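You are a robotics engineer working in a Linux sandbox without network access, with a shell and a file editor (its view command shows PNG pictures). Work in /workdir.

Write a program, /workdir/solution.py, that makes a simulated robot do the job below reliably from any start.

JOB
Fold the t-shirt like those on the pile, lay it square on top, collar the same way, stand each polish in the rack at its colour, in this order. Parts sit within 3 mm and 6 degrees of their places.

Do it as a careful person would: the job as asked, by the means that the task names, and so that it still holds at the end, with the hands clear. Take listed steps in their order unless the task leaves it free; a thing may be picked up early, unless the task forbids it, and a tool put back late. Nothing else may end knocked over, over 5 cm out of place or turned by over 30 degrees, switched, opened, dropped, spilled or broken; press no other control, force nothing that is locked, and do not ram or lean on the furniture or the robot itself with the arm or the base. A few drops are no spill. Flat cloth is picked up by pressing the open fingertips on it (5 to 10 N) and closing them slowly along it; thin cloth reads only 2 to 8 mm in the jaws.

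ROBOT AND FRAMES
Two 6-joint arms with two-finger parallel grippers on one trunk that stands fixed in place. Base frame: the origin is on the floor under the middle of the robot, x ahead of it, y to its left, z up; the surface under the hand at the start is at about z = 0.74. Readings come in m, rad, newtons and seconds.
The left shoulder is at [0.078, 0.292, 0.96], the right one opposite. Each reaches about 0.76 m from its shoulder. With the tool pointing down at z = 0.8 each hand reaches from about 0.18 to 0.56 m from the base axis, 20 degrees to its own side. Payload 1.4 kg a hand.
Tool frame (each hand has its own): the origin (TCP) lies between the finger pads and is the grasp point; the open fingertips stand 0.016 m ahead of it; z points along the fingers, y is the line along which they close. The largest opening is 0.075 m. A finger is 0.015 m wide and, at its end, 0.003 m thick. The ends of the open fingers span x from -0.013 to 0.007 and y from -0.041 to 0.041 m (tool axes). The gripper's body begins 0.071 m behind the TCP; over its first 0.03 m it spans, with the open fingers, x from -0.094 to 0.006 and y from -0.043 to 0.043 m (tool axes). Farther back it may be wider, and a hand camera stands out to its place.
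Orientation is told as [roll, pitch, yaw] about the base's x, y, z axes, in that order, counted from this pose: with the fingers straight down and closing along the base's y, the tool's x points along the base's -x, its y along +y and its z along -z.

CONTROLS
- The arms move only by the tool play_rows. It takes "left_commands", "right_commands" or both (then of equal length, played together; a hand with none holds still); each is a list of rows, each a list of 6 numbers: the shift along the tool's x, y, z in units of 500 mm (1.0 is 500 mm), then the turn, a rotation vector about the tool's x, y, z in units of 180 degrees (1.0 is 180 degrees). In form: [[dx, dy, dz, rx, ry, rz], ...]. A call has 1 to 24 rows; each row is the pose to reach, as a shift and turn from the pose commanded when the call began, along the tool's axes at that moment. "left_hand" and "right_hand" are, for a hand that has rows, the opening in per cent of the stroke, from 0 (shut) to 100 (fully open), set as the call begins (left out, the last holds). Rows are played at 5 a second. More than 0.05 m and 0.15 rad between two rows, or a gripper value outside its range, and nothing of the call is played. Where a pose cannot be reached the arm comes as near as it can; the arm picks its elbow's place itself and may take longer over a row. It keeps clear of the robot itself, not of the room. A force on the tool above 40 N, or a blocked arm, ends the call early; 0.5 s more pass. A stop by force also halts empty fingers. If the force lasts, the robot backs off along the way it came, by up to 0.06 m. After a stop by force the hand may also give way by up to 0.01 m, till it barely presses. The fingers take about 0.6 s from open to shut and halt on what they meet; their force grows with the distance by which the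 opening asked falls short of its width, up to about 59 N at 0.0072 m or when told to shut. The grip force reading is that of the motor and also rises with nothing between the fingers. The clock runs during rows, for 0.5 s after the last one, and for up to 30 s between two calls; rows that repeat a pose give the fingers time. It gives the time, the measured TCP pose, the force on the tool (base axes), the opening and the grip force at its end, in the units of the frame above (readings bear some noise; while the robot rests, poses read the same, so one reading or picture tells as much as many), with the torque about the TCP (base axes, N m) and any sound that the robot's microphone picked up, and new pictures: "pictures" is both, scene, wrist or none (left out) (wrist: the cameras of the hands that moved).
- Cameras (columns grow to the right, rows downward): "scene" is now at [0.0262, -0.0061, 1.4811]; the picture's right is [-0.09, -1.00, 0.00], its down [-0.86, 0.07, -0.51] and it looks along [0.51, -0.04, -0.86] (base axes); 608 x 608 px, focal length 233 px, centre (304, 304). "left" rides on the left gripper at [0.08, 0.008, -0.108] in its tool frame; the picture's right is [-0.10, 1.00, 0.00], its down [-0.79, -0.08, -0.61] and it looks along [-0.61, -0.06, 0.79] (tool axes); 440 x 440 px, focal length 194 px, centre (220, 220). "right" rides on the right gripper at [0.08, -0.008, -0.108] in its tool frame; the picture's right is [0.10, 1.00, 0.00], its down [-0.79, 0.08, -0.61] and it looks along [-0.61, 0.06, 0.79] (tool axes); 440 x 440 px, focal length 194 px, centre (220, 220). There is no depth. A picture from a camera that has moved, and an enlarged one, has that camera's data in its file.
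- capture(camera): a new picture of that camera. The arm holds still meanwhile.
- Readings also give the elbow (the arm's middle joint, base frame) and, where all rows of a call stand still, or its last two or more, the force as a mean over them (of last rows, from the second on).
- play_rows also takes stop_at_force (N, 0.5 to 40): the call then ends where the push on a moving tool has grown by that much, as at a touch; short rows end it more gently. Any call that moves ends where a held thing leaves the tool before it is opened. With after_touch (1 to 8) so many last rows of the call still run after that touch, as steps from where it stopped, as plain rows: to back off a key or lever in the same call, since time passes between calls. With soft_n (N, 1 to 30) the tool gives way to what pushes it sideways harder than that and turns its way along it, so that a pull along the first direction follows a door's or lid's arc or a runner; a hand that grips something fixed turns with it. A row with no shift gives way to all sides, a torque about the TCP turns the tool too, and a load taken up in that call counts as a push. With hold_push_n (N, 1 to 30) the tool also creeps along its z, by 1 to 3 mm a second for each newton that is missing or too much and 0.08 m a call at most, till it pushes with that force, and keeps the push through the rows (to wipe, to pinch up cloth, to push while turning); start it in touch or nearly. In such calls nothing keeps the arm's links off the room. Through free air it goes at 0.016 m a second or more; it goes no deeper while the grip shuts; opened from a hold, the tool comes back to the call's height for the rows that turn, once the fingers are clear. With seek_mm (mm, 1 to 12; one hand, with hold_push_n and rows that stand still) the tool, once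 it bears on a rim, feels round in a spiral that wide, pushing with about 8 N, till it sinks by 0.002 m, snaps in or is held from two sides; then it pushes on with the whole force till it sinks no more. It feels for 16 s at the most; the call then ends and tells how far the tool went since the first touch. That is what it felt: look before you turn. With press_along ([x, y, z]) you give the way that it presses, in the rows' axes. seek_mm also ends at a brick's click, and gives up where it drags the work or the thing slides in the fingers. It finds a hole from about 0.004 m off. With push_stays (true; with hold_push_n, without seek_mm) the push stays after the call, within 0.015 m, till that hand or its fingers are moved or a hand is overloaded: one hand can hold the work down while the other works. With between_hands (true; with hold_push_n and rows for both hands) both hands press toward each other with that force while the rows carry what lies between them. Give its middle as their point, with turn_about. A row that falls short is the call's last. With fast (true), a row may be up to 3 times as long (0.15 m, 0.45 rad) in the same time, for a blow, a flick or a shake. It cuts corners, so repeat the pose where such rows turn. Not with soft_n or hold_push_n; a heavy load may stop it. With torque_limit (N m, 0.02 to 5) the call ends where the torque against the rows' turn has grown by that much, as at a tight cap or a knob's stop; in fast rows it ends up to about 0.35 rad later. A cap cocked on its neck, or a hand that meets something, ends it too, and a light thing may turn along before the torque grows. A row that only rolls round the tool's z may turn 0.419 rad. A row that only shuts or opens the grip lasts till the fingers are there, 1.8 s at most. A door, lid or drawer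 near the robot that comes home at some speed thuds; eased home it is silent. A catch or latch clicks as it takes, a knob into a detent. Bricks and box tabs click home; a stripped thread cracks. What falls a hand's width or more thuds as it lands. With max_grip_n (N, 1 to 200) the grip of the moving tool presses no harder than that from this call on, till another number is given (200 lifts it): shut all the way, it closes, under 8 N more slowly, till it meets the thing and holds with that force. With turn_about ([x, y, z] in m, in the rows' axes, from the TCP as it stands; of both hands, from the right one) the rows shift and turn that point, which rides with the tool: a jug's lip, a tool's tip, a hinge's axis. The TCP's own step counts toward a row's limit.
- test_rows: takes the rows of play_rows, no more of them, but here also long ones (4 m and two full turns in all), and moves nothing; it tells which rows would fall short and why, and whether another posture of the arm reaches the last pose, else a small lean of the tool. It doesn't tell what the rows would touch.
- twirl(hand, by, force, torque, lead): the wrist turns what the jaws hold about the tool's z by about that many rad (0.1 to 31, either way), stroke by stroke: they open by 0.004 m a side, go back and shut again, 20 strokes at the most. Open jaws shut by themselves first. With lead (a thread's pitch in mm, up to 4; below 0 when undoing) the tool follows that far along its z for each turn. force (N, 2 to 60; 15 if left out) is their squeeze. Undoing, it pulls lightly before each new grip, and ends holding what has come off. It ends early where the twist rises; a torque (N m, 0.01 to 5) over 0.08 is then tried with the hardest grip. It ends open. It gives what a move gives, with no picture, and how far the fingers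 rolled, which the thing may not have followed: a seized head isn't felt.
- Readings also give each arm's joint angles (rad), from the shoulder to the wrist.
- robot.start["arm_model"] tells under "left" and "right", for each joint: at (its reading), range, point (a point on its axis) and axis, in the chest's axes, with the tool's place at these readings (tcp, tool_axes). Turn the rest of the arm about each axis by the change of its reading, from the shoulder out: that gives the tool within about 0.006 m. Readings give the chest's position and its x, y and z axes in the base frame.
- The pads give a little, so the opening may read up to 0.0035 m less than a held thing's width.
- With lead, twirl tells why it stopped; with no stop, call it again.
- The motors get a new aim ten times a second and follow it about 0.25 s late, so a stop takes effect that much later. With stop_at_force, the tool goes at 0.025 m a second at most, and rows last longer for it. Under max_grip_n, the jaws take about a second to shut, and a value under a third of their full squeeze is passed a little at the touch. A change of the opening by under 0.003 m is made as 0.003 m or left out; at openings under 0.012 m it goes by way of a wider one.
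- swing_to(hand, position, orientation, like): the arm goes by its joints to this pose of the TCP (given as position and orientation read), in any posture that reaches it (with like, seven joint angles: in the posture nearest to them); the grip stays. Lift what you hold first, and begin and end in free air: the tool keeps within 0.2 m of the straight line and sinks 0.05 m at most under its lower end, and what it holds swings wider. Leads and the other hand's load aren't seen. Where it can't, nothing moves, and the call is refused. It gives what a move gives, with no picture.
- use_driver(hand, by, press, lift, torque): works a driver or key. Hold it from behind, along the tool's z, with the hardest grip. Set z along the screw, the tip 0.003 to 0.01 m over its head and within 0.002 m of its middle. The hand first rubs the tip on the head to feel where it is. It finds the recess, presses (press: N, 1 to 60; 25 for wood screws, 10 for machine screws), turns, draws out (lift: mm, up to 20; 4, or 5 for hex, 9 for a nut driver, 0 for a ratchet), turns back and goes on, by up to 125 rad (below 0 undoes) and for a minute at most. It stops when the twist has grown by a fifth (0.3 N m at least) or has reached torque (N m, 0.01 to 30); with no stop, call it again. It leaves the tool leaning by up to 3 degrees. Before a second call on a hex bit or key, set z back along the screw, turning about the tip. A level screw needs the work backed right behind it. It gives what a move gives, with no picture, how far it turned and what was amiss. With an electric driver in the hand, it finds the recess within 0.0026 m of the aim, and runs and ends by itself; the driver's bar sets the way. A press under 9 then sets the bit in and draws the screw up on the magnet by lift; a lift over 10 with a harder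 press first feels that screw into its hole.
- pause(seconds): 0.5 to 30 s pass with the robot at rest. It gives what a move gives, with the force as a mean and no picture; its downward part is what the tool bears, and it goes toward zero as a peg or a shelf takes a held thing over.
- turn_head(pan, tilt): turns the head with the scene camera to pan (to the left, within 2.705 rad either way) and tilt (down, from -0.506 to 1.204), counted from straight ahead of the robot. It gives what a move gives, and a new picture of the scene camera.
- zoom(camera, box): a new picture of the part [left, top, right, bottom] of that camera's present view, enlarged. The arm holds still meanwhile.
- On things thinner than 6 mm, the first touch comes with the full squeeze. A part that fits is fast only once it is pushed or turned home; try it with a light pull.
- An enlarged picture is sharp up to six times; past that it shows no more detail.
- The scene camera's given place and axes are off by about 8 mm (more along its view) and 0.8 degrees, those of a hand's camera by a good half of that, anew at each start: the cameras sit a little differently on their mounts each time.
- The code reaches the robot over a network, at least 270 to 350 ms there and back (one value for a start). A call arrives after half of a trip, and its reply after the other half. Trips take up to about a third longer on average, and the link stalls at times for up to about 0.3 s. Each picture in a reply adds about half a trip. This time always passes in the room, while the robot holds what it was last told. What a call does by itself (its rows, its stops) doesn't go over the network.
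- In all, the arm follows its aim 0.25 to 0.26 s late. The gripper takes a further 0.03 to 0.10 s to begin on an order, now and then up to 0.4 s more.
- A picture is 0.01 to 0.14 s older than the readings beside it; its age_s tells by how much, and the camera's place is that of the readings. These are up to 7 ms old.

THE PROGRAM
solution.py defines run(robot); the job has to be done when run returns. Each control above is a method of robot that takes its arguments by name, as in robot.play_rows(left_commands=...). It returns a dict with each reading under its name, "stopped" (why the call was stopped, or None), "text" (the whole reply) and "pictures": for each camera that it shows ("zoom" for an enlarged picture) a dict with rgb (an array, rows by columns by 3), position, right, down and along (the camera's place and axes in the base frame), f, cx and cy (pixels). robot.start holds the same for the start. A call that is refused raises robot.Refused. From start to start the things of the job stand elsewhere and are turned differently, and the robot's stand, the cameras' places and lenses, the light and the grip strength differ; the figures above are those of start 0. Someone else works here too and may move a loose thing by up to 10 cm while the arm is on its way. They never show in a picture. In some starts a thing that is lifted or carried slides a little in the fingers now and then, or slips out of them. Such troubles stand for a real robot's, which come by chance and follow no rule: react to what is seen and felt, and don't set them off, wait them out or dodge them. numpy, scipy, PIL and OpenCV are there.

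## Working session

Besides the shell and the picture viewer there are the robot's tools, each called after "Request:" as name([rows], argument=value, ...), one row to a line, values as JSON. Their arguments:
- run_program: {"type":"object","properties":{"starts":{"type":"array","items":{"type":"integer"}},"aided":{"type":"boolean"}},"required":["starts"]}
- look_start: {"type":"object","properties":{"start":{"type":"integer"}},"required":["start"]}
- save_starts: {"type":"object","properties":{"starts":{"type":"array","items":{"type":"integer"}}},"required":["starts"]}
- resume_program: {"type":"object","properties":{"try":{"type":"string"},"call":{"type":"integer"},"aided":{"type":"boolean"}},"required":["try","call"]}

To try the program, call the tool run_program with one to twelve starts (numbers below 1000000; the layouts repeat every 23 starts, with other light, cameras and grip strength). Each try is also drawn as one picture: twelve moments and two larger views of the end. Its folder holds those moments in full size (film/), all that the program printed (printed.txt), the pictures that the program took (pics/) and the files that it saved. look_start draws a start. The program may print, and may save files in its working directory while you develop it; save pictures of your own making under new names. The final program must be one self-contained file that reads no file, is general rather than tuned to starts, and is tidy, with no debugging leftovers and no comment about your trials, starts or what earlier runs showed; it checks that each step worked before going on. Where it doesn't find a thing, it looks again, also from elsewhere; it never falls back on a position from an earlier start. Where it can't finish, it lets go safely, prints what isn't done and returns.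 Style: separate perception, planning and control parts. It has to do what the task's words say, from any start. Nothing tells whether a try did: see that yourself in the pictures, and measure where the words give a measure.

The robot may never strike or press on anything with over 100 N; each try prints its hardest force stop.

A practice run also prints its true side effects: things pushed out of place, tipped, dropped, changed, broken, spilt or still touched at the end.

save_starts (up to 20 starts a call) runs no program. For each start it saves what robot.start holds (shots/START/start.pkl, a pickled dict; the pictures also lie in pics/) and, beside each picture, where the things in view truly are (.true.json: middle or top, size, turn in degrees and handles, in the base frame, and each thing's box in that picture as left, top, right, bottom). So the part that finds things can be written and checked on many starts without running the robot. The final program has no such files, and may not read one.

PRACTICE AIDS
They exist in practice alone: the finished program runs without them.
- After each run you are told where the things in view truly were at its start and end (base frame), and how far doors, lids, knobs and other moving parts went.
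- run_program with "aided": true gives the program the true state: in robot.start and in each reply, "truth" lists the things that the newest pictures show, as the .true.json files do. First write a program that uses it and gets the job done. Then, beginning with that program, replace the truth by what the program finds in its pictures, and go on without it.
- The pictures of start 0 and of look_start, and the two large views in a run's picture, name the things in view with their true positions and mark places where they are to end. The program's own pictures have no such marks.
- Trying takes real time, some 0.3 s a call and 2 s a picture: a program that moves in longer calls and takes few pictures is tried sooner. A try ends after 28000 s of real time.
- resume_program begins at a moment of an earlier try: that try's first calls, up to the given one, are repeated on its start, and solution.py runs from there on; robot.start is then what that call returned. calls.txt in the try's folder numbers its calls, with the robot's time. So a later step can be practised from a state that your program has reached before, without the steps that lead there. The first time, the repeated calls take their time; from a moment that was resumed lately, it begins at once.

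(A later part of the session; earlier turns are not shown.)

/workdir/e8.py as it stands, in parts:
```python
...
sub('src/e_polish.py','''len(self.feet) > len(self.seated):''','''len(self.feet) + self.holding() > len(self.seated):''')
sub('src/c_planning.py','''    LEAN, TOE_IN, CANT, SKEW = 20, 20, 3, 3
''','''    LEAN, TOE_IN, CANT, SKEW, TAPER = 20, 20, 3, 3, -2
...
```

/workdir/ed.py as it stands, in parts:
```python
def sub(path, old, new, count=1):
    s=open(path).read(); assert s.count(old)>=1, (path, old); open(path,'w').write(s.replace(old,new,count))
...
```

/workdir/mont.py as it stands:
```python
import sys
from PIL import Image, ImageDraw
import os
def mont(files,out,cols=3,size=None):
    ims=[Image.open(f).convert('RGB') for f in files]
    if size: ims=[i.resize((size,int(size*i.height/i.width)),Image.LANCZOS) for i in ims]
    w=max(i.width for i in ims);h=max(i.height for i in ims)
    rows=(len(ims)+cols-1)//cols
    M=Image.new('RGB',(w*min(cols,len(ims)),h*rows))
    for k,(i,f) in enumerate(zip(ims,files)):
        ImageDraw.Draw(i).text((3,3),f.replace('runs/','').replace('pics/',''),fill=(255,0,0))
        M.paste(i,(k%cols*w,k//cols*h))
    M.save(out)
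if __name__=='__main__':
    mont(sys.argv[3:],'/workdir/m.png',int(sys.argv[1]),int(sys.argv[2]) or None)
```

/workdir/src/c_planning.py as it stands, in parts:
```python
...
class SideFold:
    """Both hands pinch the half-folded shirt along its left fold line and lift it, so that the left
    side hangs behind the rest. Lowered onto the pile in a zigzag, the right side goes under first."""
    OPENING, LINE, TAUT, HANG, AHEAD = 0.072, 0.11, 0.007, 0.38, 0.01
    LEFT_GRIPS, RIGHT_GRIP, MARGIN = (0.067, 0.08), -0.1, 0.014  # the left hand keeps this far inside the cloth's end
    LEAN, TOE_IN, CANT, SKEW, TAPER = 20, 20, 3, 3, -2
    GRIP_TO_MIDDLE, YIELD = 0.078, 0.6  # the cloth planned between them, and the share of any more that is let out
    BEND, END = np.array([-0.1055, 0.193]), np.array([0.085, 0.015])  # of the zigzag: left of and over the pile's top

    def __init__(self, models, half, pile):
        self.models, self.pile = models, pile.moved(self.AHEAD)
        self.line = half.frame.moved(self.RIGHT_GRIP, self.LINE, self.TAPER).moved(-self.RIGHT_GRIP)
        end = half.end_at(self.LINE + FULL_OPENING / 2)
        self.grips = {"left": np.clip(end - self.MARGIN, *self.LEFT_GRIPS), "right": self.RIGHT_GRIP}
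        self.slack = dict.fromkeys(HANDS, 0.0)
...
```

Request:
run_program(starts=[4016,4021,3041,3021,5000,5001,5002,5003,5004,5005,5006,5007], aided=true)

```text
start 4016: the program ran to its end; ended at 609 s after 273 calls; force stops 0; side effects: none; picture: runs/044_start4016/film.png
truly, at the start (base frame, m): green t-shirt middle [0.524, -0.14, 0.742], its own corners (two of the hem, then the upper outer ends) [[0.264, 0.042, 0.742], [0.264, -0.322, 0.743], [0.651, -0.415, 0.743], [0.651, 0.134, 0.743]], the middle of its top edge [0.748, -0.14, 0.742], 100% lying open; party rack middle [0.691, 0.243, 0.75], turned 53.0 degrees; party polish middle [0.53, 0.161, 0.766], turned -1.0 degrees; party polish middle [0.564, 0.279, 0.766], turned 105.0 degrees; party polish middle [0.503, 0.3, 0.766], turned 22.0 degrees; party polish middle [0.465, 0.142, 0.766], turned -83.0 degrees; party polish middle [0.509, 0.206, 0.766], turned -62.0 degrees
truly, at the end (base frame, m): green t-shirt middle [0.511, -0.552, 0.793], its own corners (two of the hem, then the upper outer ends) [[0.634, -0.523, 0.779], [0.62, -0.599, 0.781], [0.539, -0.514, 0.782], [0.539, -0.577, 0.797]], the middle of its top edge [0.63, -0.575, 0.789], 28% lying open; party rack middle [0.677, 0.244, 0.75], turned 53.0 degrees; party polish middle [0.623, 0.223, 0.776], turned 17.0 degrees; party polish middle [0.651, 0.263, 0.776], turned 103.0 degrees; party polish middle [0.682, 0.303, 0.776], turned 11.0 degrees; party polish middle [0.679, 0.211, 0.776], turned -58.0 degrees; party polish middle [0.709, 0.252, 0.776], turned -45.0 degrees; folded green t-shirt middle [0.505, -0.553, 0.771], turned -102.0 degrees; folded green t-shirt middle [0.504, -0.563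, 0.75], turned -103.0 degrees
Done: getting ready.
Done: making room for the shirt.
Done: folding the shirt onto the pile.
Done: leaving the pile in its place.
Done: standing the polishes in the rack.

start 4021: the program ran to its end; ended at 586 s after 257 calls; force stops 0; side effects: none; picture: runs/044_start4021/film.png
truly, at the start (base frame, m): green t-shirt middle [0.524, -0.14, 0.742], its own corners (two of the hem, then the upper outer ends) [[0.264, 0.042, 0.742], [0.264, -0.322, 0.743], [0.651, -0.414, 0.743], [0.651, 0.134, 0.743]], the middle of its top edge [0.748, -0.14, 0.742], 100% lying open; party rack middle [0.645, 0.303, 0.75], turned 45.0 degrees; party polish middle [0.511, 0.095, 0.766], turned -128.0 degrees; party polish middle [0.496, 0.308, 0.766], turned 140.0 degrees; party polish middle [0.505, 0.374, 0.766], turned 141.0 degrees; party polish middle [0.403, 0.178, 0.766], turned -70.0 degrees; party polish middle [0.405, 0.322, 0.766], turned 109.0 degrees
truly, at the end (base frame, m): green t-shirt middle [0.438, -0.54, 0.795], its own corners (two of the hem, then the upper outer ends) [[0.532, -0.491, 0.783], [0.542, -0.566, 0.783], [0.46, -0.507, 0.782], [0.476, -0.565, 0.789]], the middle of its top edge [0.563, -0.531, 0.783], 28% lying open; party rack middle [0.632, 0.304, 0.75], turned 45.0 degrees; party polish middle [0.575, 0.29, 0.776], turned -95.0 degrees; party polish middle [0.61, 0.326, 0.776], turned 141.0 degrees; party polish middle [0.645, 0.361, 0.776], turned 135.0 degrees; party polish middle [0.63, 0.272, 0.776], turned -53.0 degrees; party polish middle [0.665, 0.307, 0.776], turned 106.0 degrees; folded green t-shirt middle [0.451, -0.542, 0.771], turned -83.0 degrees; folded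 green t-shirt middle [0.457, -0.536, 0.75], turned -83.0 degrees
Done: getting ready.
Done: making room for the shirt.
Done: folding the shirt onto the pile.
Done: leaving the pile in its place.
Done: standing the polishes in the rack.

start 3041: the program ran to its end; ended at 620 s after 275 calls; force stops 0; side effects: none; picture: runs/044_start3041/film.png
truly, at the start (base frame, m): green t-shirt middle [0.474, -0.14, 0.742], its own corners (two of the hem, then the upper outer ends) [[0.214, 0.042, 0.742], [0.214, -0.322, 0.743], [0.601, -0.415, 0.743], [0.601, 0.134, 0.743]], the middle of its top edge [0.698, -0.14, 0.742], 100% lying open; party rack middle [0.706, 0.308, 0.75], turned 113.0 degrees; party polish middle [0.354, 0.146, 0.766], turned -64.0 degrees; party polish middle [0.568, 0.283, 0.766], turned 169.0 degrees; party polish middle [0.23, 0.141, 0.766], turned 128.0 degrees; party polish middle [0.492, 0.351, 0.766], turned 132.0 degrees; party polish middle [0.48, 0.203, 0.766], turned 23.0 degrees
truly, at the end (base frame, m): green t-shirt middle [0.46, -0.585, 0.794], its own corners (two of the hem, then the upper outer ends) [[0.57, -0.609, 0.783], [0.549, -0.651, 0.783], [0.501, -0.569, 0.782], [0.443, -0.617, 0.797]], the middle of its top edge [0.573, -0.638, 0.788], 29% lying open; party rack middle [0.69, 0.31, 0.75], turned 112.0 degrees; party polish middle [0.681, 0.252, 0.776], turned -17.0 degrees; party polish middle [0.661, 0.298, 0.776], turned 172.0 degrees; party polish middle [0.642, 0.345, 0.776], turned -120.0 degrees; party polish middle [0.719, 0.294, 0.776], turned 115.0 degrees; party polish middle [0.7, 0.341, 0.776], turned 58.0 degrees; folded green t-shirt middle [0.462, -0.579, 0.771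], turned -115.0 degrees; folded green t-shirt middle [0.461, -0.574, 0.75], turned -118.0 degrees
Done: getting ready.
Done: making room for the shirt.
Done: folding the shirt onto the pile.
Done: leaving the pile in its place.
Done: standing the polishes in the rack.

start 3021: the program ran to its end; ended at 655 s after 296 calls; force stops 0; side effects: none; picture: runs/044_start3021/film.png
truly, at the start (base frame, m): green t-shirt middle [0.524, -0.19, 0.742], its own corners (two of the hem, then the upper outer ends) [[0.264, -0.008, 0.742], [0.264, -0.372, 0.743], [0.651, -0.464, 0.743], [0.651, 0.084, 0.743]], the middle of its top edge [0.748, -0.19, 0.742], 100% lying open; party rack middle [0.63, 0.266, 0.75], turned 125.0 degrees; party polish middle [0.51, 0.017, 0.766], turned -118.0 degrees; party polish middle [0.456, 0.251, 0.766], turned -107.0 degrees; party polish middle [0.364, 0.285, 0.766], turned 77.0 degrees; party polish middle [0.504, 0.138, 0.766], turned -107.0 degrees; party polish middle [0.33, 0.127, 0.766], turned 34.0 degrees
truly, at the end (base frame, m): green t-shirt middle [0.445, -0.615, 0.793], its own corners (two of the hem, then the upper outer ends) [[0.56, -0.579, 0.783], [0.544, -0.644, 0.783], [0.471, -0.585, 0.782], [0.459, -0.648, 0.794]], the middle of its top edge [0.569, -0.606, 0.786], 29% lying open; party rack middle [0.619, 0.267, 0.75], turned 124.0 degrees; party polish middle [0.621, 0.209, 0.776], turned -92.0 degrees; party polish middle [0.593, 0.25, 0.776], turned -115.0 degrees; party polish middle [0.566, 0.292, 0.776], turned 89.0 degrees; party polish middle [0.65, 0.259, 0.776], turned -90.0 degrees; party polish middle [0.623, 0.3, 0.776], turned 38.0 degrees; folded green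 t-shirt middle [0.452, -0.619, 0.771], turned -88.0 degrees; folded green t-shirt middle [0.457, -0.621, 0.75], turned -88.0 degrees
Done: getting ready.
Done: making room for the shirt.
Done: folding the shirt onto the pile.
Done: leaving the pile in its place.
Done: standing the polishes in the rack.

start 5000: the program ran to its end; ended at 695 s after 310 calls; force stops 0; side effects: none; picture: runs/044_start5000/film.png
truly, at the start (base frame, m): green t-shirt middle [0.524, -0.14, 0.742], its own corners (two of the hem, then the upper outer ends) [[0.264, 0.042, 0.742], [0.264, -0.322, 0.743], [0.651, -0.415, 0.743], [0.651, 0.134, 0.743]], the middle of its top edge [0.748, -0.14, 0.742], 100% lying open; party rack middle [0.65, 0.244, 0.75], turned -108.0 degrees; party polish middle [0.386, 0.123, 0.766], turned -107.0 degrees; party polish middle [0.456, 0.318, 0.766], turned 63.0 degrees; party polish middle [0.354, 0.316, 0.766], turned -3.0 degrees; party polish middle [0.526, 0.242, 0.766], turned 148.0 degrees; party polish middle [0.423, 0.267, 0.766], turned 16.0 degrees
truly, at the end (base frame, m): green t-shirt middle [0.526, -0.569, 0.793], its own corners (two of the hem, then the upper outer ends) [[0.639, -0.553, 0.783], [0.629, -0.627, 0.782], [0.573, -0.545, 0.783], [0.552, -0.583, 0.798]], the middle of its top edge [0.644, -0.604, 0.788], 29% lying open; party rack middle [0.637, 0.246, 0.75], turned -108.0 degrees; party polish middle [0.682, 0.284, 0.776], turned -83.0 degrees; party polish middle [0.667, 0.237, 0.776], turned 64.0 degrees; party polish middle [0.652, 0.189, 0.776], turned -18.0 degrees; party polish middle [0.624, 0.276, 0.776], turned 152.0 degrees; party polish middle [0.609, 0.228, 0.776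], turned 14.0 degrees; folded green t-shirt middle [0.523, -0.572, 0.771], turned -106.0 degrees; folded green t-shirt middle [0.524, -0.577, 0.75], turned -106.0 degrees
Done: getting ready.
Done: making room for the shirt.
Done: folding the shirt onto the pile.
Done: leaving the pile in its place.
Done: standing the polishes in the rack.

start 5001: the program ran to its end; ended at 584 s after 259 calls; force stops 0; side effects: none; picture: runs/044_start5001/film.png
truly, at the start (base frame, m): green t-shirt middle [0.524, -0.09, 0.742], its own corners (two of the hem, then the upper outer ends) [[0.264, 0.092, 0.742], [0.264, -0.272, 0.743], [0.651, -0.365, 0.743], [0.651, 0.184, 0.743]], the middle of its top edge [0.748, -0.09, 0.742], 100% lying open; party rack middle [0.652, 0.314, 0.75], turned -72.0 degrees; party polish middle [0.467, 0.113, 0.766], turned -75.0 degrees; party polish middle [0.435, 0.194, 0.766], turned 32.0 degrees; party polish middle [0.282, 0.239, 0.766], turned -25.0 degrees; party polish middle [0.524, 0.233, 0.766], turned -41.0 degrees; party polish middle [0.339, 0.287, 0.766], turned 15.0 degrees
truly, at the end (base frame, m): green t-shirt middle [0.446, -0.49, 0.797], its own corners (two of the hem, then the upper outer ends) [[0.549, -0.434, 0.783], [0.546, -0.501, 0.783], [0.468, -0.447, 0.782], [0.479, -0.527, 0.806]], the middle of its top edge [0.562, -0.469, 0.791], 26% lying open; party rack middle [0.64, 0.313, 0.75], turned -71.0 degrees; party polish middle [0.653, 0.371, 0.776], turned -45.0 degrees; party polish middle [0.669, 0.323, 0.776], turned 52.0 degrees; party polish middle [0.686, 0.276, 0.776], turned 52.0 degrees; party polish middle [0.612, 0.33, 0.776], turned -30.0 degrees; party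 polish middle [0.628, 0.283, 0.776], turned 16.0 degrees; folded green t-shirt middle [0.447, -0.492, 0.771], turned -79.0 degrees; folded green t-shirt middle [0.453, -0.485, 0.75], turned -83.0 degrees
Done: getting ready.
Done: making room for the shirt.
Done: folding the shirt onto the pile.
Done: leaving the pile in its place.
Done: standing the polishes in the rack.

start 5002: the program ran to its end; ended at 661 s after 299 calls; force stops 0; side effects: none; picture: runs/044_start5002/film.png
truly, at the start (base frame, m): green t-shirt middle [0.474, -0.14, 0.742], its own corners (two of the hem, then the upper outer ends) [[0.214, 0.042, 0.742], [0.214, -0.322, 0.743], [0.601, -0.414, 0.743], [0.601, 0.134, 0.743]], the middle of its top edge [0.698, -0.14, 0.742], 100% lying open; party rack middle [0.578, 0.295, 0.75], turned -33.0 degrees; party polish middle [0.42, 0.113, 0.766], turned -82.0 degrees; party polish middle [0.444, 0.299, 0.766], turned -147.0 degrees; party polish middle [0.265, 0.218, 0.766], turned 102.0 degrees; party polish middle [0.353, 0.131, 0.766], turned -52.0 degrees; party polish middle [0.225, 0.142, 0.766], turned -95.0 degrees
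truly, at the end (base frame, m): green t-shirt middle [0.478, -0.565, 0.795], its own corners (two of the hem, then the upper outer ends) [[0.546, -0.475, 0.783], [0.594, -0.536, 0.783], [0.499, -0.527, 0.782], [0.511, -0.571, 0.793]], the middle of its top edge [0.574, -0.491, 0.782], 29% lying open; party rack middle [0.573, 0.296, 0.75], turned -33.0 degrees; party polish middle [0.548, 0.349, 0.776], turned -49.0 degrees; party polish middle [0.589, 0.322, 0.776], turned -145.0 degrees; party polish middle [0.632, 0.295, 0.776], turned 173.0 degrees; party polish middle [0.54, 0.292, 0.776], turned -22.0 degrees; party polish middle [0.582, 0.265, 0.776], turned -5.0 degrees; folded green t-shirt middle [0.481, -0.569, 0.771], turned -54.0 degrees; folded green t-shirt middle [0.486, -0.576, 0.75], turned -56.0 degrees
Done: getting ready.
Done: making room for the shirt.
Done: folding the shirt onto the pile.
Done: leaving the pile in its place.
Done: standing the polishes in the rack.

start 5003: the program ran to its end; ended at 549 s after 237 calls; force stops 0; side effects: none; picture: runs/044_start5003/film.png
truly, at the start (base frame, m): green t-shirt middle [0.474, -0.14, 0.742], its own corners (two of the hem, then the upper outer ends) [[0.214, 0.042, 0.742], [0.214, -0.322, 0.743], [0.601, -0.414, 0.743], [0.601, 0.134, 0.743]], the middle of its top edge [0.698, -0.14, 0.742], 100% lying open; party rack middle [0.578, 0.24, 0.75], turned -70.0 degrees; party polish middle [0.351, 0.176, 0.766], turned -170.0 degrees; party polish middle [0.365, 0.271, 0.766], turned -148.0 degrees; party polish middle [0.305, 0.34, 0.766], turned 134.0 degrees; party polish middle [0.303, 0.128, 0.766], turned 121.0 degrees; party polish middle [0.312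, 0.225, 0.766], turned -105.0 degrees
truly, at the end (base frame, m): green t-shirt middle [0.415, -0.553, 0.795], its own corners (two of the hem, then the upper outer ends) [[0.526, -0.516, 0.783], [0.52, -0.59, 0.783], [0.444, -0.519, 0.782], [0.443, -0.59, 0.8]], the middle of its top edge [0.538, -0.564, 0.783], 28% lying open; party rack middle [0.569, 0.241, 0.75], turned -68.0 degrees; party polish middle [0.579, 0.3, 0.776], turned -148.0 degrees; party polish middle [0.598, 0.253, 0.776], turned -147.0 degrees; party polish middle [0.616, 0.207, 0.776], turned 79.0 degrees; party polish middle [0.539, 0.257, 0.776], turned 160.0 degrees; party polish middle [0.559, 0.211, 0.776], turned -98.0 degrees; folded green t-shirt middle [0.414, -0.559, 0.771], turned -93.0 degrees; folded green t-shirt middle [0.417, -0.561, 0.75], turned -93.0 degrees
Done: getting ready.
Done: making room for the shirt.
Done: folding the shirt onto the pile.
Done: leaving the pile in its place.
Done: standing the polishes in the rack.

start 5004: the program ran to its end; ended at 564 s after 261 calls; force stops 0; side effects: none; picture: runs/044_start5004/film.png
truly, at the start (base frame, m): green t-shirt middle [0.524, -0.09, 0.742], its own corners (two of the hem, then the upper outer ends) [[0.264, 0.092, 0.742], [0.264, -0.272, 0.743], [0.651, -0.365, 0.743], [0.651, 0.184, 0.743]], the middle of its top edge [0.748, -0.09, 0.742], 100% lying open; party rack middle [0.623, 0.299, 0.75], turned -89.0 degrees; party polish middle [0.451, 0.164, 0.766], turned -11.0 degrees; party polish middle [0.374, 0.321, 0.766], turned -5.0 degrees; party polish middle [0.273, 0.249, 0.766], turned -89.0 degrees; party polish middle [0.504, 0.214, 0.766], turned -139.0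 degrees; party polish middle [0.379, 0.194, 0.766], turned -70.0 degrees
truly, at the end (base frame, m): green t-shirt middle [0.454, -0.485, 0.794], its own corners (two of the hem, then the upper outer ends) [[0.554, -0.432, 0.783], [0.574, -0.51, 0.779], [0.482, -0.442, 0.782], [0.475, -0.518, 0.791]], the middle of its top edge [0.576, -0.473, 0.786], 28% lying open; party rack middle [0.605, 0.299, 0.75], turned -87.0 degrees; party polish middle [0.634, 0.35, 0.776], turned 13.0 degrees; party polish middle [0.636, 0.301, 0.776], turned -7.0 degrees; party polish middle [0.638, 0.251, 0.776], turned -14.0 degrees; party polish middle [0.583, 0.323, 0.776], turned -126.0 degrees; party polish middle [0.586, 0.273, 0.776], turned -52.0 degrees; folded green t-shirt middle [0.447, -0.49, 0.771], turned -85.0 degrees; folded green t-shirt middle [0.455, -0.488, 0.75], turned -89.0 degrees
Done: getting ready.
Done: making room for the shirt.
Done: folding the shirt onto the pile.
Done: leaving the pile in its place.
Done: standing the polishes in the rack.

start 5005: the program ran to its end; ended at 598 s after 273 calls; force stops 0; side effects: none; picture: runs/044_start5005/film.png
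truly, at the start (base frame, m): green t-shirt middle [0.524, -0.14, 0.742], its own corners (two of the hem, then the upper outer ends) [[0.264, 0.042, 0.742], [0.264, -0.322, 0.743], [0.651, -0.415, 0.743], [0.651, 0.134, 0.743]], the middle of its top edge [0.748, -0.14, 0.742], 100% lying open; party rack middle [0.691, 0.243, 0.75], turned 53.0 degrees; party polish middle [0.53, 0.161, 0.766], turned -1.0 degrees; party polish middle [0.564, 0.279, 0.766], turned 105.0 degrees; party polish middle [0.503, 0.3, 0.766], turned 22.0 degrees; party polish middle [0.465, 0.142, 0.766], turned -83.0 degrees; party polish middle [0.509, 0.206, 0.766], turned -62.0 degrees
truly, at the end (base frame, m): green t-shirt middle [0.515, -0.559, 0.794], its own corners (two of the hem, then the upper outer ends) [[0.636, -0.548, 0.783], [0.623, -0.607, 0.782], [0.531, -0.524, 0.782], [0.554, -0.594, 0.796]], the middle of its top edge [0.629, -0.587, 0.797], 28% lying open; party rack middle [0.676, 0.243, 0.75], turned 53.0 degrees; party polish middle [0.621, 0.222, 0.776], turned 18.0 degrees; party polish middle [0.651, 0.262, 0.776], turned 102.0 degrees; party polish middle [0.681, 0.302, 0.776], turned 11.0 degrees; party polish middle [0.677, 0.211, 0.776], turned -58.0 degrees; party polish middle [0.708, 0.25, 0.776], turned -45.0 degrees; folded green t-shirt middle [0.511, -0.559, 0.771], turned -101.0 degrees; folded green t-shirt middle [0.511, -0.568, 0.75], turned -103.0 degrees
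Done: getting ready.
Done: making room for the shirt.
Done: folding the shirt onto the pile.
Done: leaving the pile in its place.
Done: standing the polishes in the rack.

start 5006: the program ran to its end; ended at 561 s after 249 calls; force stops 0; side effects: none; picture: runs/044_start5006/film.png
truly, at the start (base frame, m): green t-shirt middle [0.474, -0.14, 0.742], its own corners (two of the hem, then the upper outer ends) [[0.214, 0.042, 0.742], [0.214, -0.322, 0.743], [0.601, -0.415, 0.743], [0.601, 0.134, 0.743]], the middle of its top edge [0.698, -0.14, 0.742], 100% lying open; party rack middle [0.579, 0.227, 0.75], turned -97.0 degrees; party polish middle [0.422, 0.255, 0.766], turned 177.0 degrees; party polish middle [0.442, 0.306, 0.766], turned -138.0 degrees; party polish middle [0.339, 0.347, 0.766], turned -35.0 degrees; party polish middle [0.438, 0.191, 0.766], turned 56.0 degrees; party polish middle [0.345, 0.108, 0.766], turned -134.0 degrees
truly, at the end (base frame, m): green t-shirt middle [0.404, -0.535, 0.795], its own corners (two of the hem, then the upper outer ends) [[0.516, -0.536, 0.783], [0.505, -0.582, 0.783], [0.43, -0.513, 0.782], [0.444, -0.561, 0.8]], the middle of its top edge [0.514, -0.581, 0.788], 28% lying open; party rack middle [0.569, 0.229, 0.75], turned -96.0 degrees; party polish middle [0.605, 0.276, 0.776], turned 141.0 degrees; party polish middle [0.6, 0.226, 0.776], turned -148.0 degrees; party polish middle [0.595, 0.176, 0.776], turned -56.0 degrees; party polish middle [0.55, 0.256, 0.776], turned 68.0 degrees; party polish middle [0.545, 0.206, 0.776], turned -110.0 degrees; folded green t-shirt middle [0.412, -0.542, 0.771], turned -104.0 degrees; folded green t-shirt middle [0.414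, -0.547, 0.75], turned -106.0 degrees
Done: getting ready.
Done: making room for the shirt.
Done: folding the shirt onto the pile.
Done: leaving the pile in its place.
Done: standing the polishes in the rack.

start 5007: the program ran to its end; ended at 554 s after 241 calls; force stops 0; side effects: none; picture: runs/044_start5007/film.png
truly, at the start (base frame, m): green t-shirt middle [0.474, -0.14, 0.742], its own corners (two of the hem, then the upper outer ends) [[0.214, 0.042, 0.742], [0.214, -0.322, 0.743], [0.601, -0.415, 0.743], [0.601, 0.134, 0.743]], the middle of its top edge [0.698, -0.14, 0.742], 100% lying open; party rack middle [0.557, 0.229, 0.75], turned -89.0 degrees; party polish middle [0.344, 0.099, 0.766], turned -64.0 degrees; party polish middle [0.629, 0.341, 0.766], turned -146.0 degrees; party polish middle [0.326, 0.246, 0.766], turned -90.0 degrees; party polish middle [0.413, 0.127, 0.766], turned -31.0 degrees; party polish middle [0.425, 0.259, 0.766], turned 57.0 degrees
truly, at the end (base frame, m): green t-shirt middle [0.393, -0.515, 0.797], its own corners (two of the hem, then the upper outer ends) [[0.487, -0.494, 0.783], [0.49, -0.556, 0.783], [0.422, -0.511, 0.79], [0.413, -0.541, 0.807]], the middle of its top edge [0.506, -0.539, 0.799], 27% lying open; party rack middle [0.544, 0.23, 0.75], turned -89.0 degrees; party polish middle [0.575, 0.281, 0.776], turned -34.0 degrees; party polish middle [0.575, 0.23, 0.776], turned -158.0 degrees; party polish middle [0.576, 0.181, 0.776], turned -89.0 degrees; party polish middle [0.523, 0.255, 0.776], turned -11.0 degrees; party polish middle [0.523, 0.205, 0.776], turned 52.0 degrees; folded green t-shirt middle [0.393, -0.523, 0.771], turned -100.0 degrees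; folded green t-shirt middle [0.395, -0.532, 0.75], turned -104.0 degrees
Done: getting ready.
Done: making room for the shirt.
Done: folding the shirt onto the pile.
Done: leaving the pile in its place.
Done: standing the polishes in the rack.
```

```bash
cd /workdir && python3 t56.py 044; grep -E "SLACK" runs/044*/log.txt | cut -c6-140; for d in runs/044*; do echo $d $(grep -c "TRY RIM" $d/log.txt) $(grep LEVEL $d/log.txt | cut -d' ' -f2 | tr '\n' ' '); grep "rel {" $d/log.txt | tail -1; done; python3 mont.py 4 400 runs/044*/d_top.png
```

```text
044_start3021 [   5.9    7.8    3.5   -0.8   -4.5   -2.1  114.6  114.1  104.5  126.9  118.3 -120.4 -106.6]
044_start3041 [   3.3    1.9    1.1   -5.     0.5   -0.7  107.5   97.2  105.7  121.6  114.7 -118.3 -107.2]
044_start4016 [   0.5    4.5    2.2    5.6    1.9    3.   109.5   97.3   99.3  127.5  119.2 -116.3 -104.5]
044_start4021 [  -4.2    3.4   -0.8   -0.2    1.6   -3.   114.8   99.1  101.9  115.2  118.3 -118.1 -111. ]
044_start5000 [   3.1    3.8    2.8    2.5    1.9   -1.8  118.8   95.7   98.4  126.1  122.4 -122.7 -100.2]
044_start5001 [   4.9    3.6    2.9    2.6    1.3    0.9  106.    95.9   96.8  128.1  111.9 -112.9  -98.5]
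044_start5002 [   6.9    8.8    4.1    0.2   -4.4    0.4  116.2  109.   106.8  130.8  118.2 -117.  -110.8]
044_start5003 [  11.4    1.8    0.4   -2.8   -1.1   -2.7  109.8  114.   101.4  137.8  114.  -118.7 -105.7]
044_start5004 [   7.4    1.4    3.5   -0.1    1.2   -0.1  112.5   94.7   99.8  135.1  115.9 -117.7 -104.1]
044_start5005 [  -4.7   -0.4   -0.6    6.1   -3.5   -4.2  106.9  103.7  102.7  119.5  117.  -117.8 -105. ]
044_start5006 [  -1.4   -0.3   -1.8    0.6   -7.    -3.4  109.   126.3  102.3  120.7  112.  -136.1 -105.4]
044_start5007 [  -0.9    7.3    3.5    3.9   -0.8   -5.4  115.5  102.2   99.5  126.9  120.1 -122.  -103.8]
044 mean [   2.7    3.6    1.7    1.1   -1.1   -1.6  111.7  104.1  101.6  126.3  116.8 -119.8 -105.2]
044 std [4.7 2.9 1.9 3.1 2.9 2.3 4.  9.4 2.9 6.2 3.1 5.5 3.5]
044_start3021/log.txt:SLACK 0.94 print [ 2. -6.] -4.2 slack 3 2 tips [ 81. 107.] [-100.  115.] neck [array([113.,  35.])]
044_start3041/log.txt:SLACK 0.96 print [ 5. -6.] -2.1 slack 3 0 tips [ 81. 109.] [-99. 110.] neck [array([110.,  31.])]
044_start4016/log.txt:SLACK 0.95 print [ 9. -2.] -2.9 slack 5 -4 tips [ 83. 112.] [-99. 109.] neck [array([110.,  27.])]
044_start4021/log.txt:SLACK 0.81 print [ 12. -10.] -5.3 slack 7 1 tips [ 76. 111.] [-100.  111.] neck [array([105.,  23.])]
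044_start5000/log.txt:SLACK 0.89 print [ 5. -7.] -4.8 slack 8 -1 tips [ 82. 109.] [-100.  112.] neck [array([109.,  24.])]
044_start5001/log.txt:SLACK 0.86 print [ 7. -3.] -6.7 slack 5 -5 tips [ 82. 108.] [-98. 110.] neck [array([111.,  31.])]
044_start5002/log.txt:SLACK 0.96 print [ 5. -6.] -2.2 slack 2 -1 tips [ 79. 105.] [-99. 109.] neck [array([111.,  23.])]
044_start5003/log.txt:SLACK 0.9 print [11. -8.] -1.0 slack 6 2 tips [ 82. 110.] [-101.  114.] neck [array([113.,  25.])]
044_start5004/log.txt:SLACK 0.92 print [ 5. -8.] -4.2 slack 8 0 tips [ 82. 111.] [-100.  111.] neck [array([110.,  23.])]
044_start5005/log.txt:SLACK 0.95 print [ 7. -5.] -4.5 slack 9 -4 tips [ 82. 109.] [-98. 109.] neck [array([104.,  18.])]
044_start5006/log.txt:SLACK 0.98 print [ 6. -4.] -3.0 slack 7 -3 tips [ 79. 112.] [-100.  111.] neck [array([104.,  17.])]
044_start5007/log.txt:SLACK 0.92 print [ 9. -6.] -4.3 slack 4 -4 tips [ 72. 103.] [-98. 108.] neck [array([102.,  23.])]
runs/044_start3021 0 0.0 0.1 0.6 -2.1 -3.6
   rel {'c': [-7, 4, 11], 'corners': [[-120, -84, 35], [-106, 109, 22], [108, -102, 14], [116, 103, 7]], 'neck': [117, 9, 4], 'top': 42, 'open': 0.29}
runs/044_start3041 0 0.0 0.3 -0.7 -0.2 -2.4
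   rel {'c': [1, -6, 12], 'corners': [[-109, -96, 26], [-104, 98, 32], [117, -109, 14], [118, 86, 19]], 'neck': [126, -7, 6], 'top': 42, 'open': 0.29}
runs/044_start4016 0 0.0 -0.1 -0.5 -1.0 -2.6
   rel {'c': [6, 2, 11], 'corners': [[-105, 90, 13], [-81, -103, 22], [110, 113, 22], [133, -90, 6]], 'neck': [127, 4, 7], 'top': 37, 'open': 0.28}
runs/044_start4021 0 0.0 -0.3 -0.1 -1.0 -0.5
   rel {'c': [-13, 4, 13], 'corners': [[-118, 105, 23], [-108, -108, 15], [93, -105, 4], [103, 108, 17]], 'neck': [113, -3, 1], 'top': 48, 'open': 0.28}
runs/044_start5000 0 0.0 -0.0 0.0 0.1 -0.4
   rel {'c': [2, 4, 11], 'corners': [[-116, 100, 27], [-104, -88, 26], [100, 121, 6], [118, -108, 16]], 'neck': [125, 3, 6], 'top': 41, 'open': 0.29}
runs/044_start5001 0 0.0 -0.1 -0.1 -0.5 -0.8
   rel {'c': [-1, 2, 15], 'corners': [[-107, 98, 18], [-87, -87, 30], [109, 103, 19], [113, -97, 17]], 'neck': [117, 1, 9], 'top': 48, 'open': 0.26}
runs/044_start5002 0 0.0 0.2 0.1 0.5 0.2
   rel {'c': [0, 5, 13], 'corners': [[-113, 108, 27], [-87, -95, 19], [110, 104, 6], [117, -100, 15]], 'neck': [121, 8, 0], 'top': 46, 'open': 0.29}
runs/044_start5003 0 0.0 0.2 0.2 0.0 0.5
   rel {'c': [1, 6, 13], 'corners': [[-113, 104, 26], [-94, -82, 21], [111, -107, 7], [111, 112, 15]], 'neck': [124, 1, 1], 'top': 44, 'open': 0.28}
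runs/044_start5004 1 0.0 0.0 0.2 0.1 0.5 0.4
   rel {'c': [7, 4, 12], 'corners': [[-109, 106, 20], [-67, -98, 31], [114, 106, 18], [125, -101, 12]], 'neck': [130, 6, 4], 'top': 46, 'open': 0.28}
runs/044_start5005 0 0.0 0.0 -0.2 -0.7 -0.9
   rel {'c': [4, 1, 12], 'corners': [[-106, 95, 28], [-103, -89, 30], [114, -100, 15], [121, 99, 14]], 'neck': [121, -5, 15], 'top': 37, 'open': 0.28}
runs/044_start5006 0 0.0 -0.0 0.4 -0.4 0.2
   rel {'c': [-9, 5, 13], 'corners': [[-135, -65, 35], [-104, 109, 25], [102, -94, 1], [105, 103, 10]], 'neck': [108, -13, 6], 'top': 38, 'open': 0.28}
runs/044_start5007 0 0.0 -0.1 0.5 0.1 0.8
   rel {'c': [-1, 8, 15], 'corners': [[-117, 96, 34], [-100, -68, 25], [102, -104, 12], [115, 92, 10]], 'neck': [114, 4, 17], 'top': 45, 'open': 0.27}
```

View /workdir/m.png

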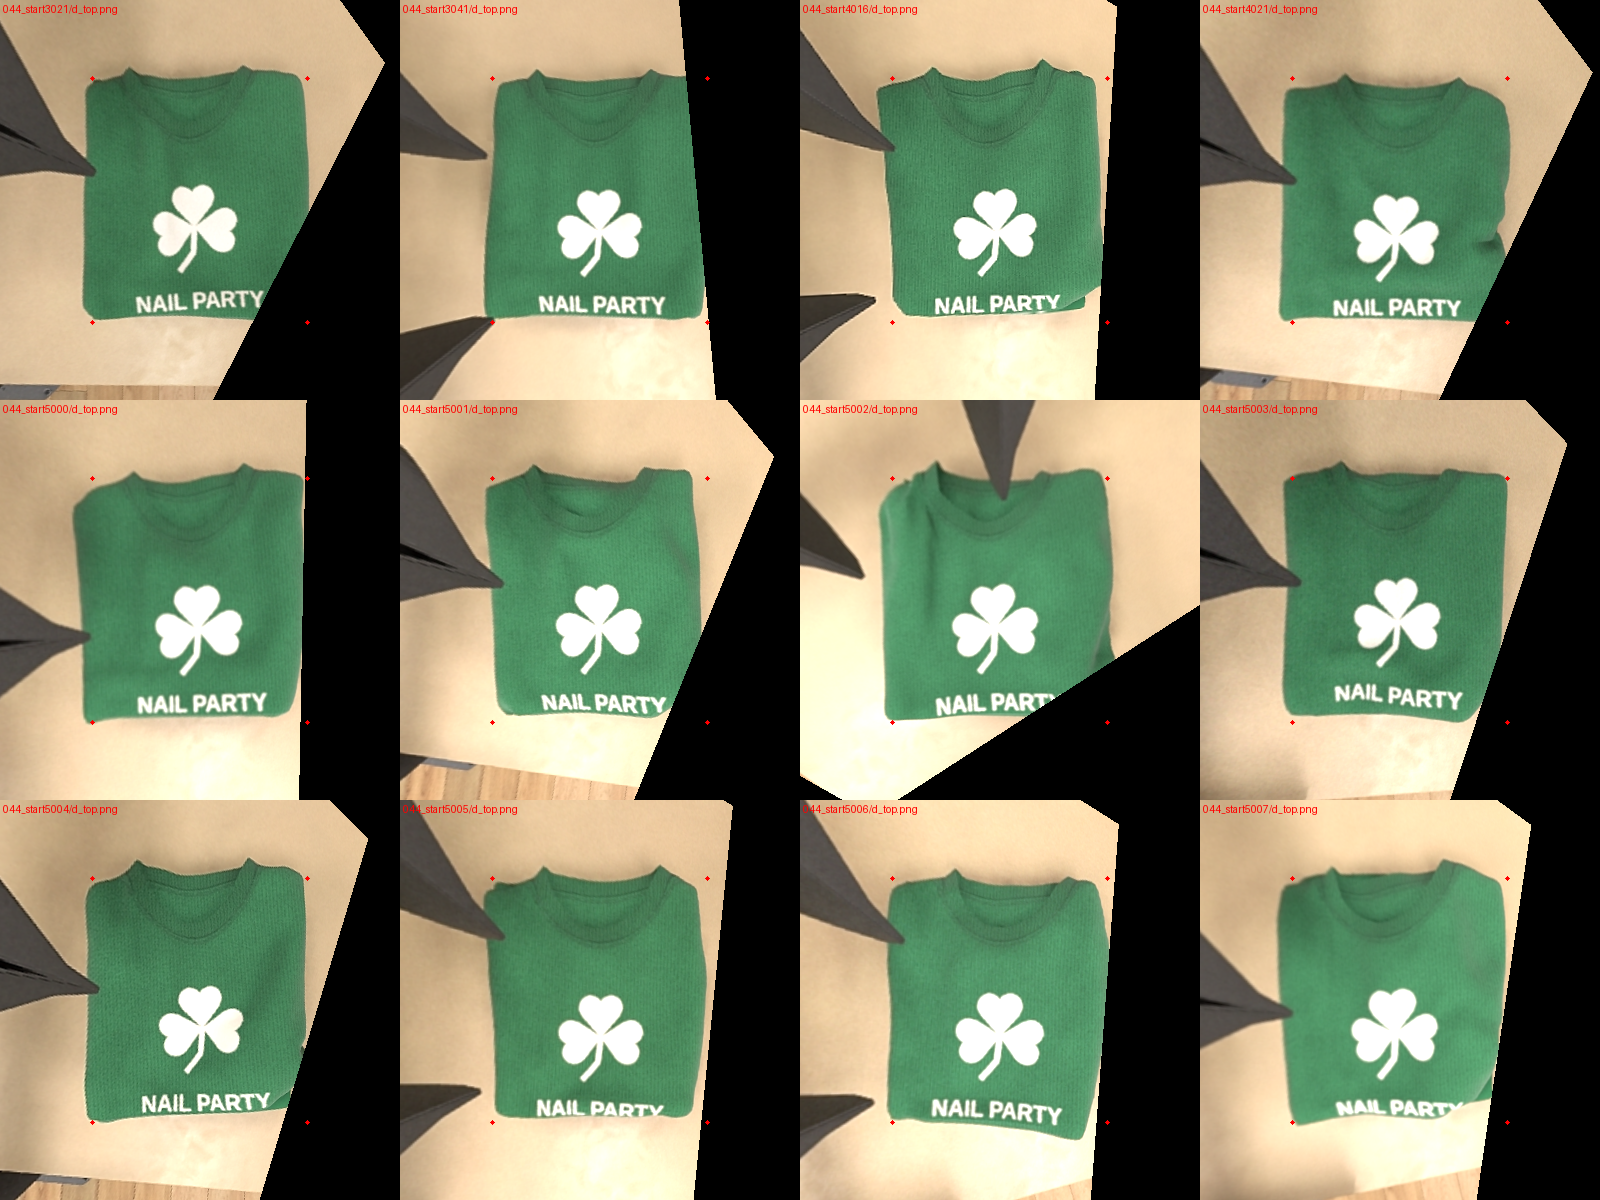

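```bash
cd /workdir && cp -r src src_044 && python3 - <<'E'
from ed import *
sub('src/c_planning.py','GRIP_TO_MIDDLE, YIELD = 0.078, 0.6','GRIP_TO_MIDDLE, YIELD = 0.08, 0.6')
E
cat mkfinal.sh; ./mkfinal.sh solution.py; wc -l solution.py; awk 'length>120' solution.py; grep -n -E "log\(|keep\(|snap\(|DBG|RECORD|SHOTS|truth|open\(|pickle|traceback" solution.py; python3 -m pyflakes solution.py 2>&1 | head; python3 -c "import solution"; grep -n "#" solution.py | grep -v "=====" | cut -c1-150; sed -n 1,40p solution.py
```

```text
#!/bin/bash
cd /workdir; cat src/[a-e]_*.py | grep -v '#DBG$' > ${1:-final.py}; python3 -m py_compile ${1:-final.py}; wc -l ${1:-final.py}
1896 solution.py
1896 solution.py
python3.13: No module named pyflakes
19:# Geometry
26:TIP = 0.016                                   # fingertips ahead of the TCP
27:LENS = np.array([0.08, 0.0, -0.108 - TIP])    # hand camera, from the fingertips in tool axes
28:WAIST = {"left": np.array([0.06, 0.3, 0.96]),  # on each arm's upright axis, level with its shoulder
31:HAND = np.array([0.044, 0.0, 0.166 + TIP])    # from the last two axes to the fingertips
32:STIFFNESS = np.array([80.0, 80.0, 80.0, 10.0, 10.0, 10.0])  # of the joints, N m / rad
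257:# Perception
259:PLATE = np.array([[-0.0823, -0.431], [0.159, -0.431], [0.159, 0.4332], [-0.0823, 0.4332]])  # the robot's own
263:PILE_PRINT = (-0.046, 0.004)      # where the print lies on a folded shirt
264:LAID_TOP, LAID_PRINT = PILE_TOP + 0.022, (-0.03, 0.0)  # the same for the new shirt on the pile
816:# Planning
820:CALIBRATION_VIEWS = {  # place, heading, tilt and its direction: the shirt is seen from all of them
826:HALF_FOLD_PLACE = Frame((0.50, -0.065), 72)   # within both hands' reach, as is the pile's place beside it
875:    LEFT_GRIPS, RIGHT_GRIP, MARGIN = (0.067, 0.08), -0.1, 0.014  # the left hand keeps this far inside the cloth's end
877:    GRIP_TO_MIDDLE, YIELD = 0.08, 0.6  # the cloth planned between them, and the share of any more that is let out
878:    BEND, END = np.array([-0.1055, 0.193]), np.array([0.085, 0.015])  # of the zigzag: left of and over the pile's top
943:    # The straight part of each side: its inward normal, its distance from the middle, and its two ends.
951:    BULGES = [LENS] + [(x, y, -0.1) for x in (-0.086, -0.002) for y in (-0.042, 0.042)]  # kept from the robot's plate
964:        self.sides = np.c_[self.SIDES, np.zeros(4)]  # with what each has come to cost
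1246:# Control
1463:# The job
"""Folds a t-shirt onto a pile of folded ones and stands nail polishes in their rack.

The left hand cannot reach the pile, and a neat fold takes two hands. So the pile is slid to
where both hands reach, the shirt is folded onto it, and the pile is slid back to its place.

Lengths are in metres and angles in degrees unless a name says otherwise. A pose is a pair of the
fingertips' place and the tool's axes, both in the base frame.
"""
import collections
import contextlib
import copy

import cv2
import numpy as np
from scipy import ndimage, optimize, stats
from scipy.spatial.transform import Rotation

# ======================================================================================
# Geometry
# ======================================================================================
HANDS = ("left", "right")
UP = np.array([0.0, 0.0, 1.0])
TABLE = 0.74
TOOL_DOWN = np.diag([-1.0, 1.0, -1.0])
FULL_OPENING = 0.075
TIP = 0.016                                   # fingertips ahead of the TCP
LENS = np.array([0.08, 0.0, -0.108 - TIP])    # hand camera, from the fingertips in tool axes
WAIST = {"left": np.array([0.06, 0.3, 0.96]),  # on each arm's upright axis, level with its shoulder
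         "right": np.array([0.06, -0.3, 0.96])}
SHOULDER_OUT, UPPER_ARM, FOREARM, WRIST_LINK, WRIST_ZERO = 0.02, 0.264, 0.2523, 0.074, 1.331
HAND = np.array([0.044, 0.0, 0.166 + TIP])    # from the last two axes to the fingertips
STIFFNESS = np.array([80.0, 80.0, 80.0, 10.0, 10.0, 10.0])  # of the joints, N m / rad


class Trouble(Exception):
    """A step could not be done."""


def unit(angle):
    angle = np.radians(angle)
```

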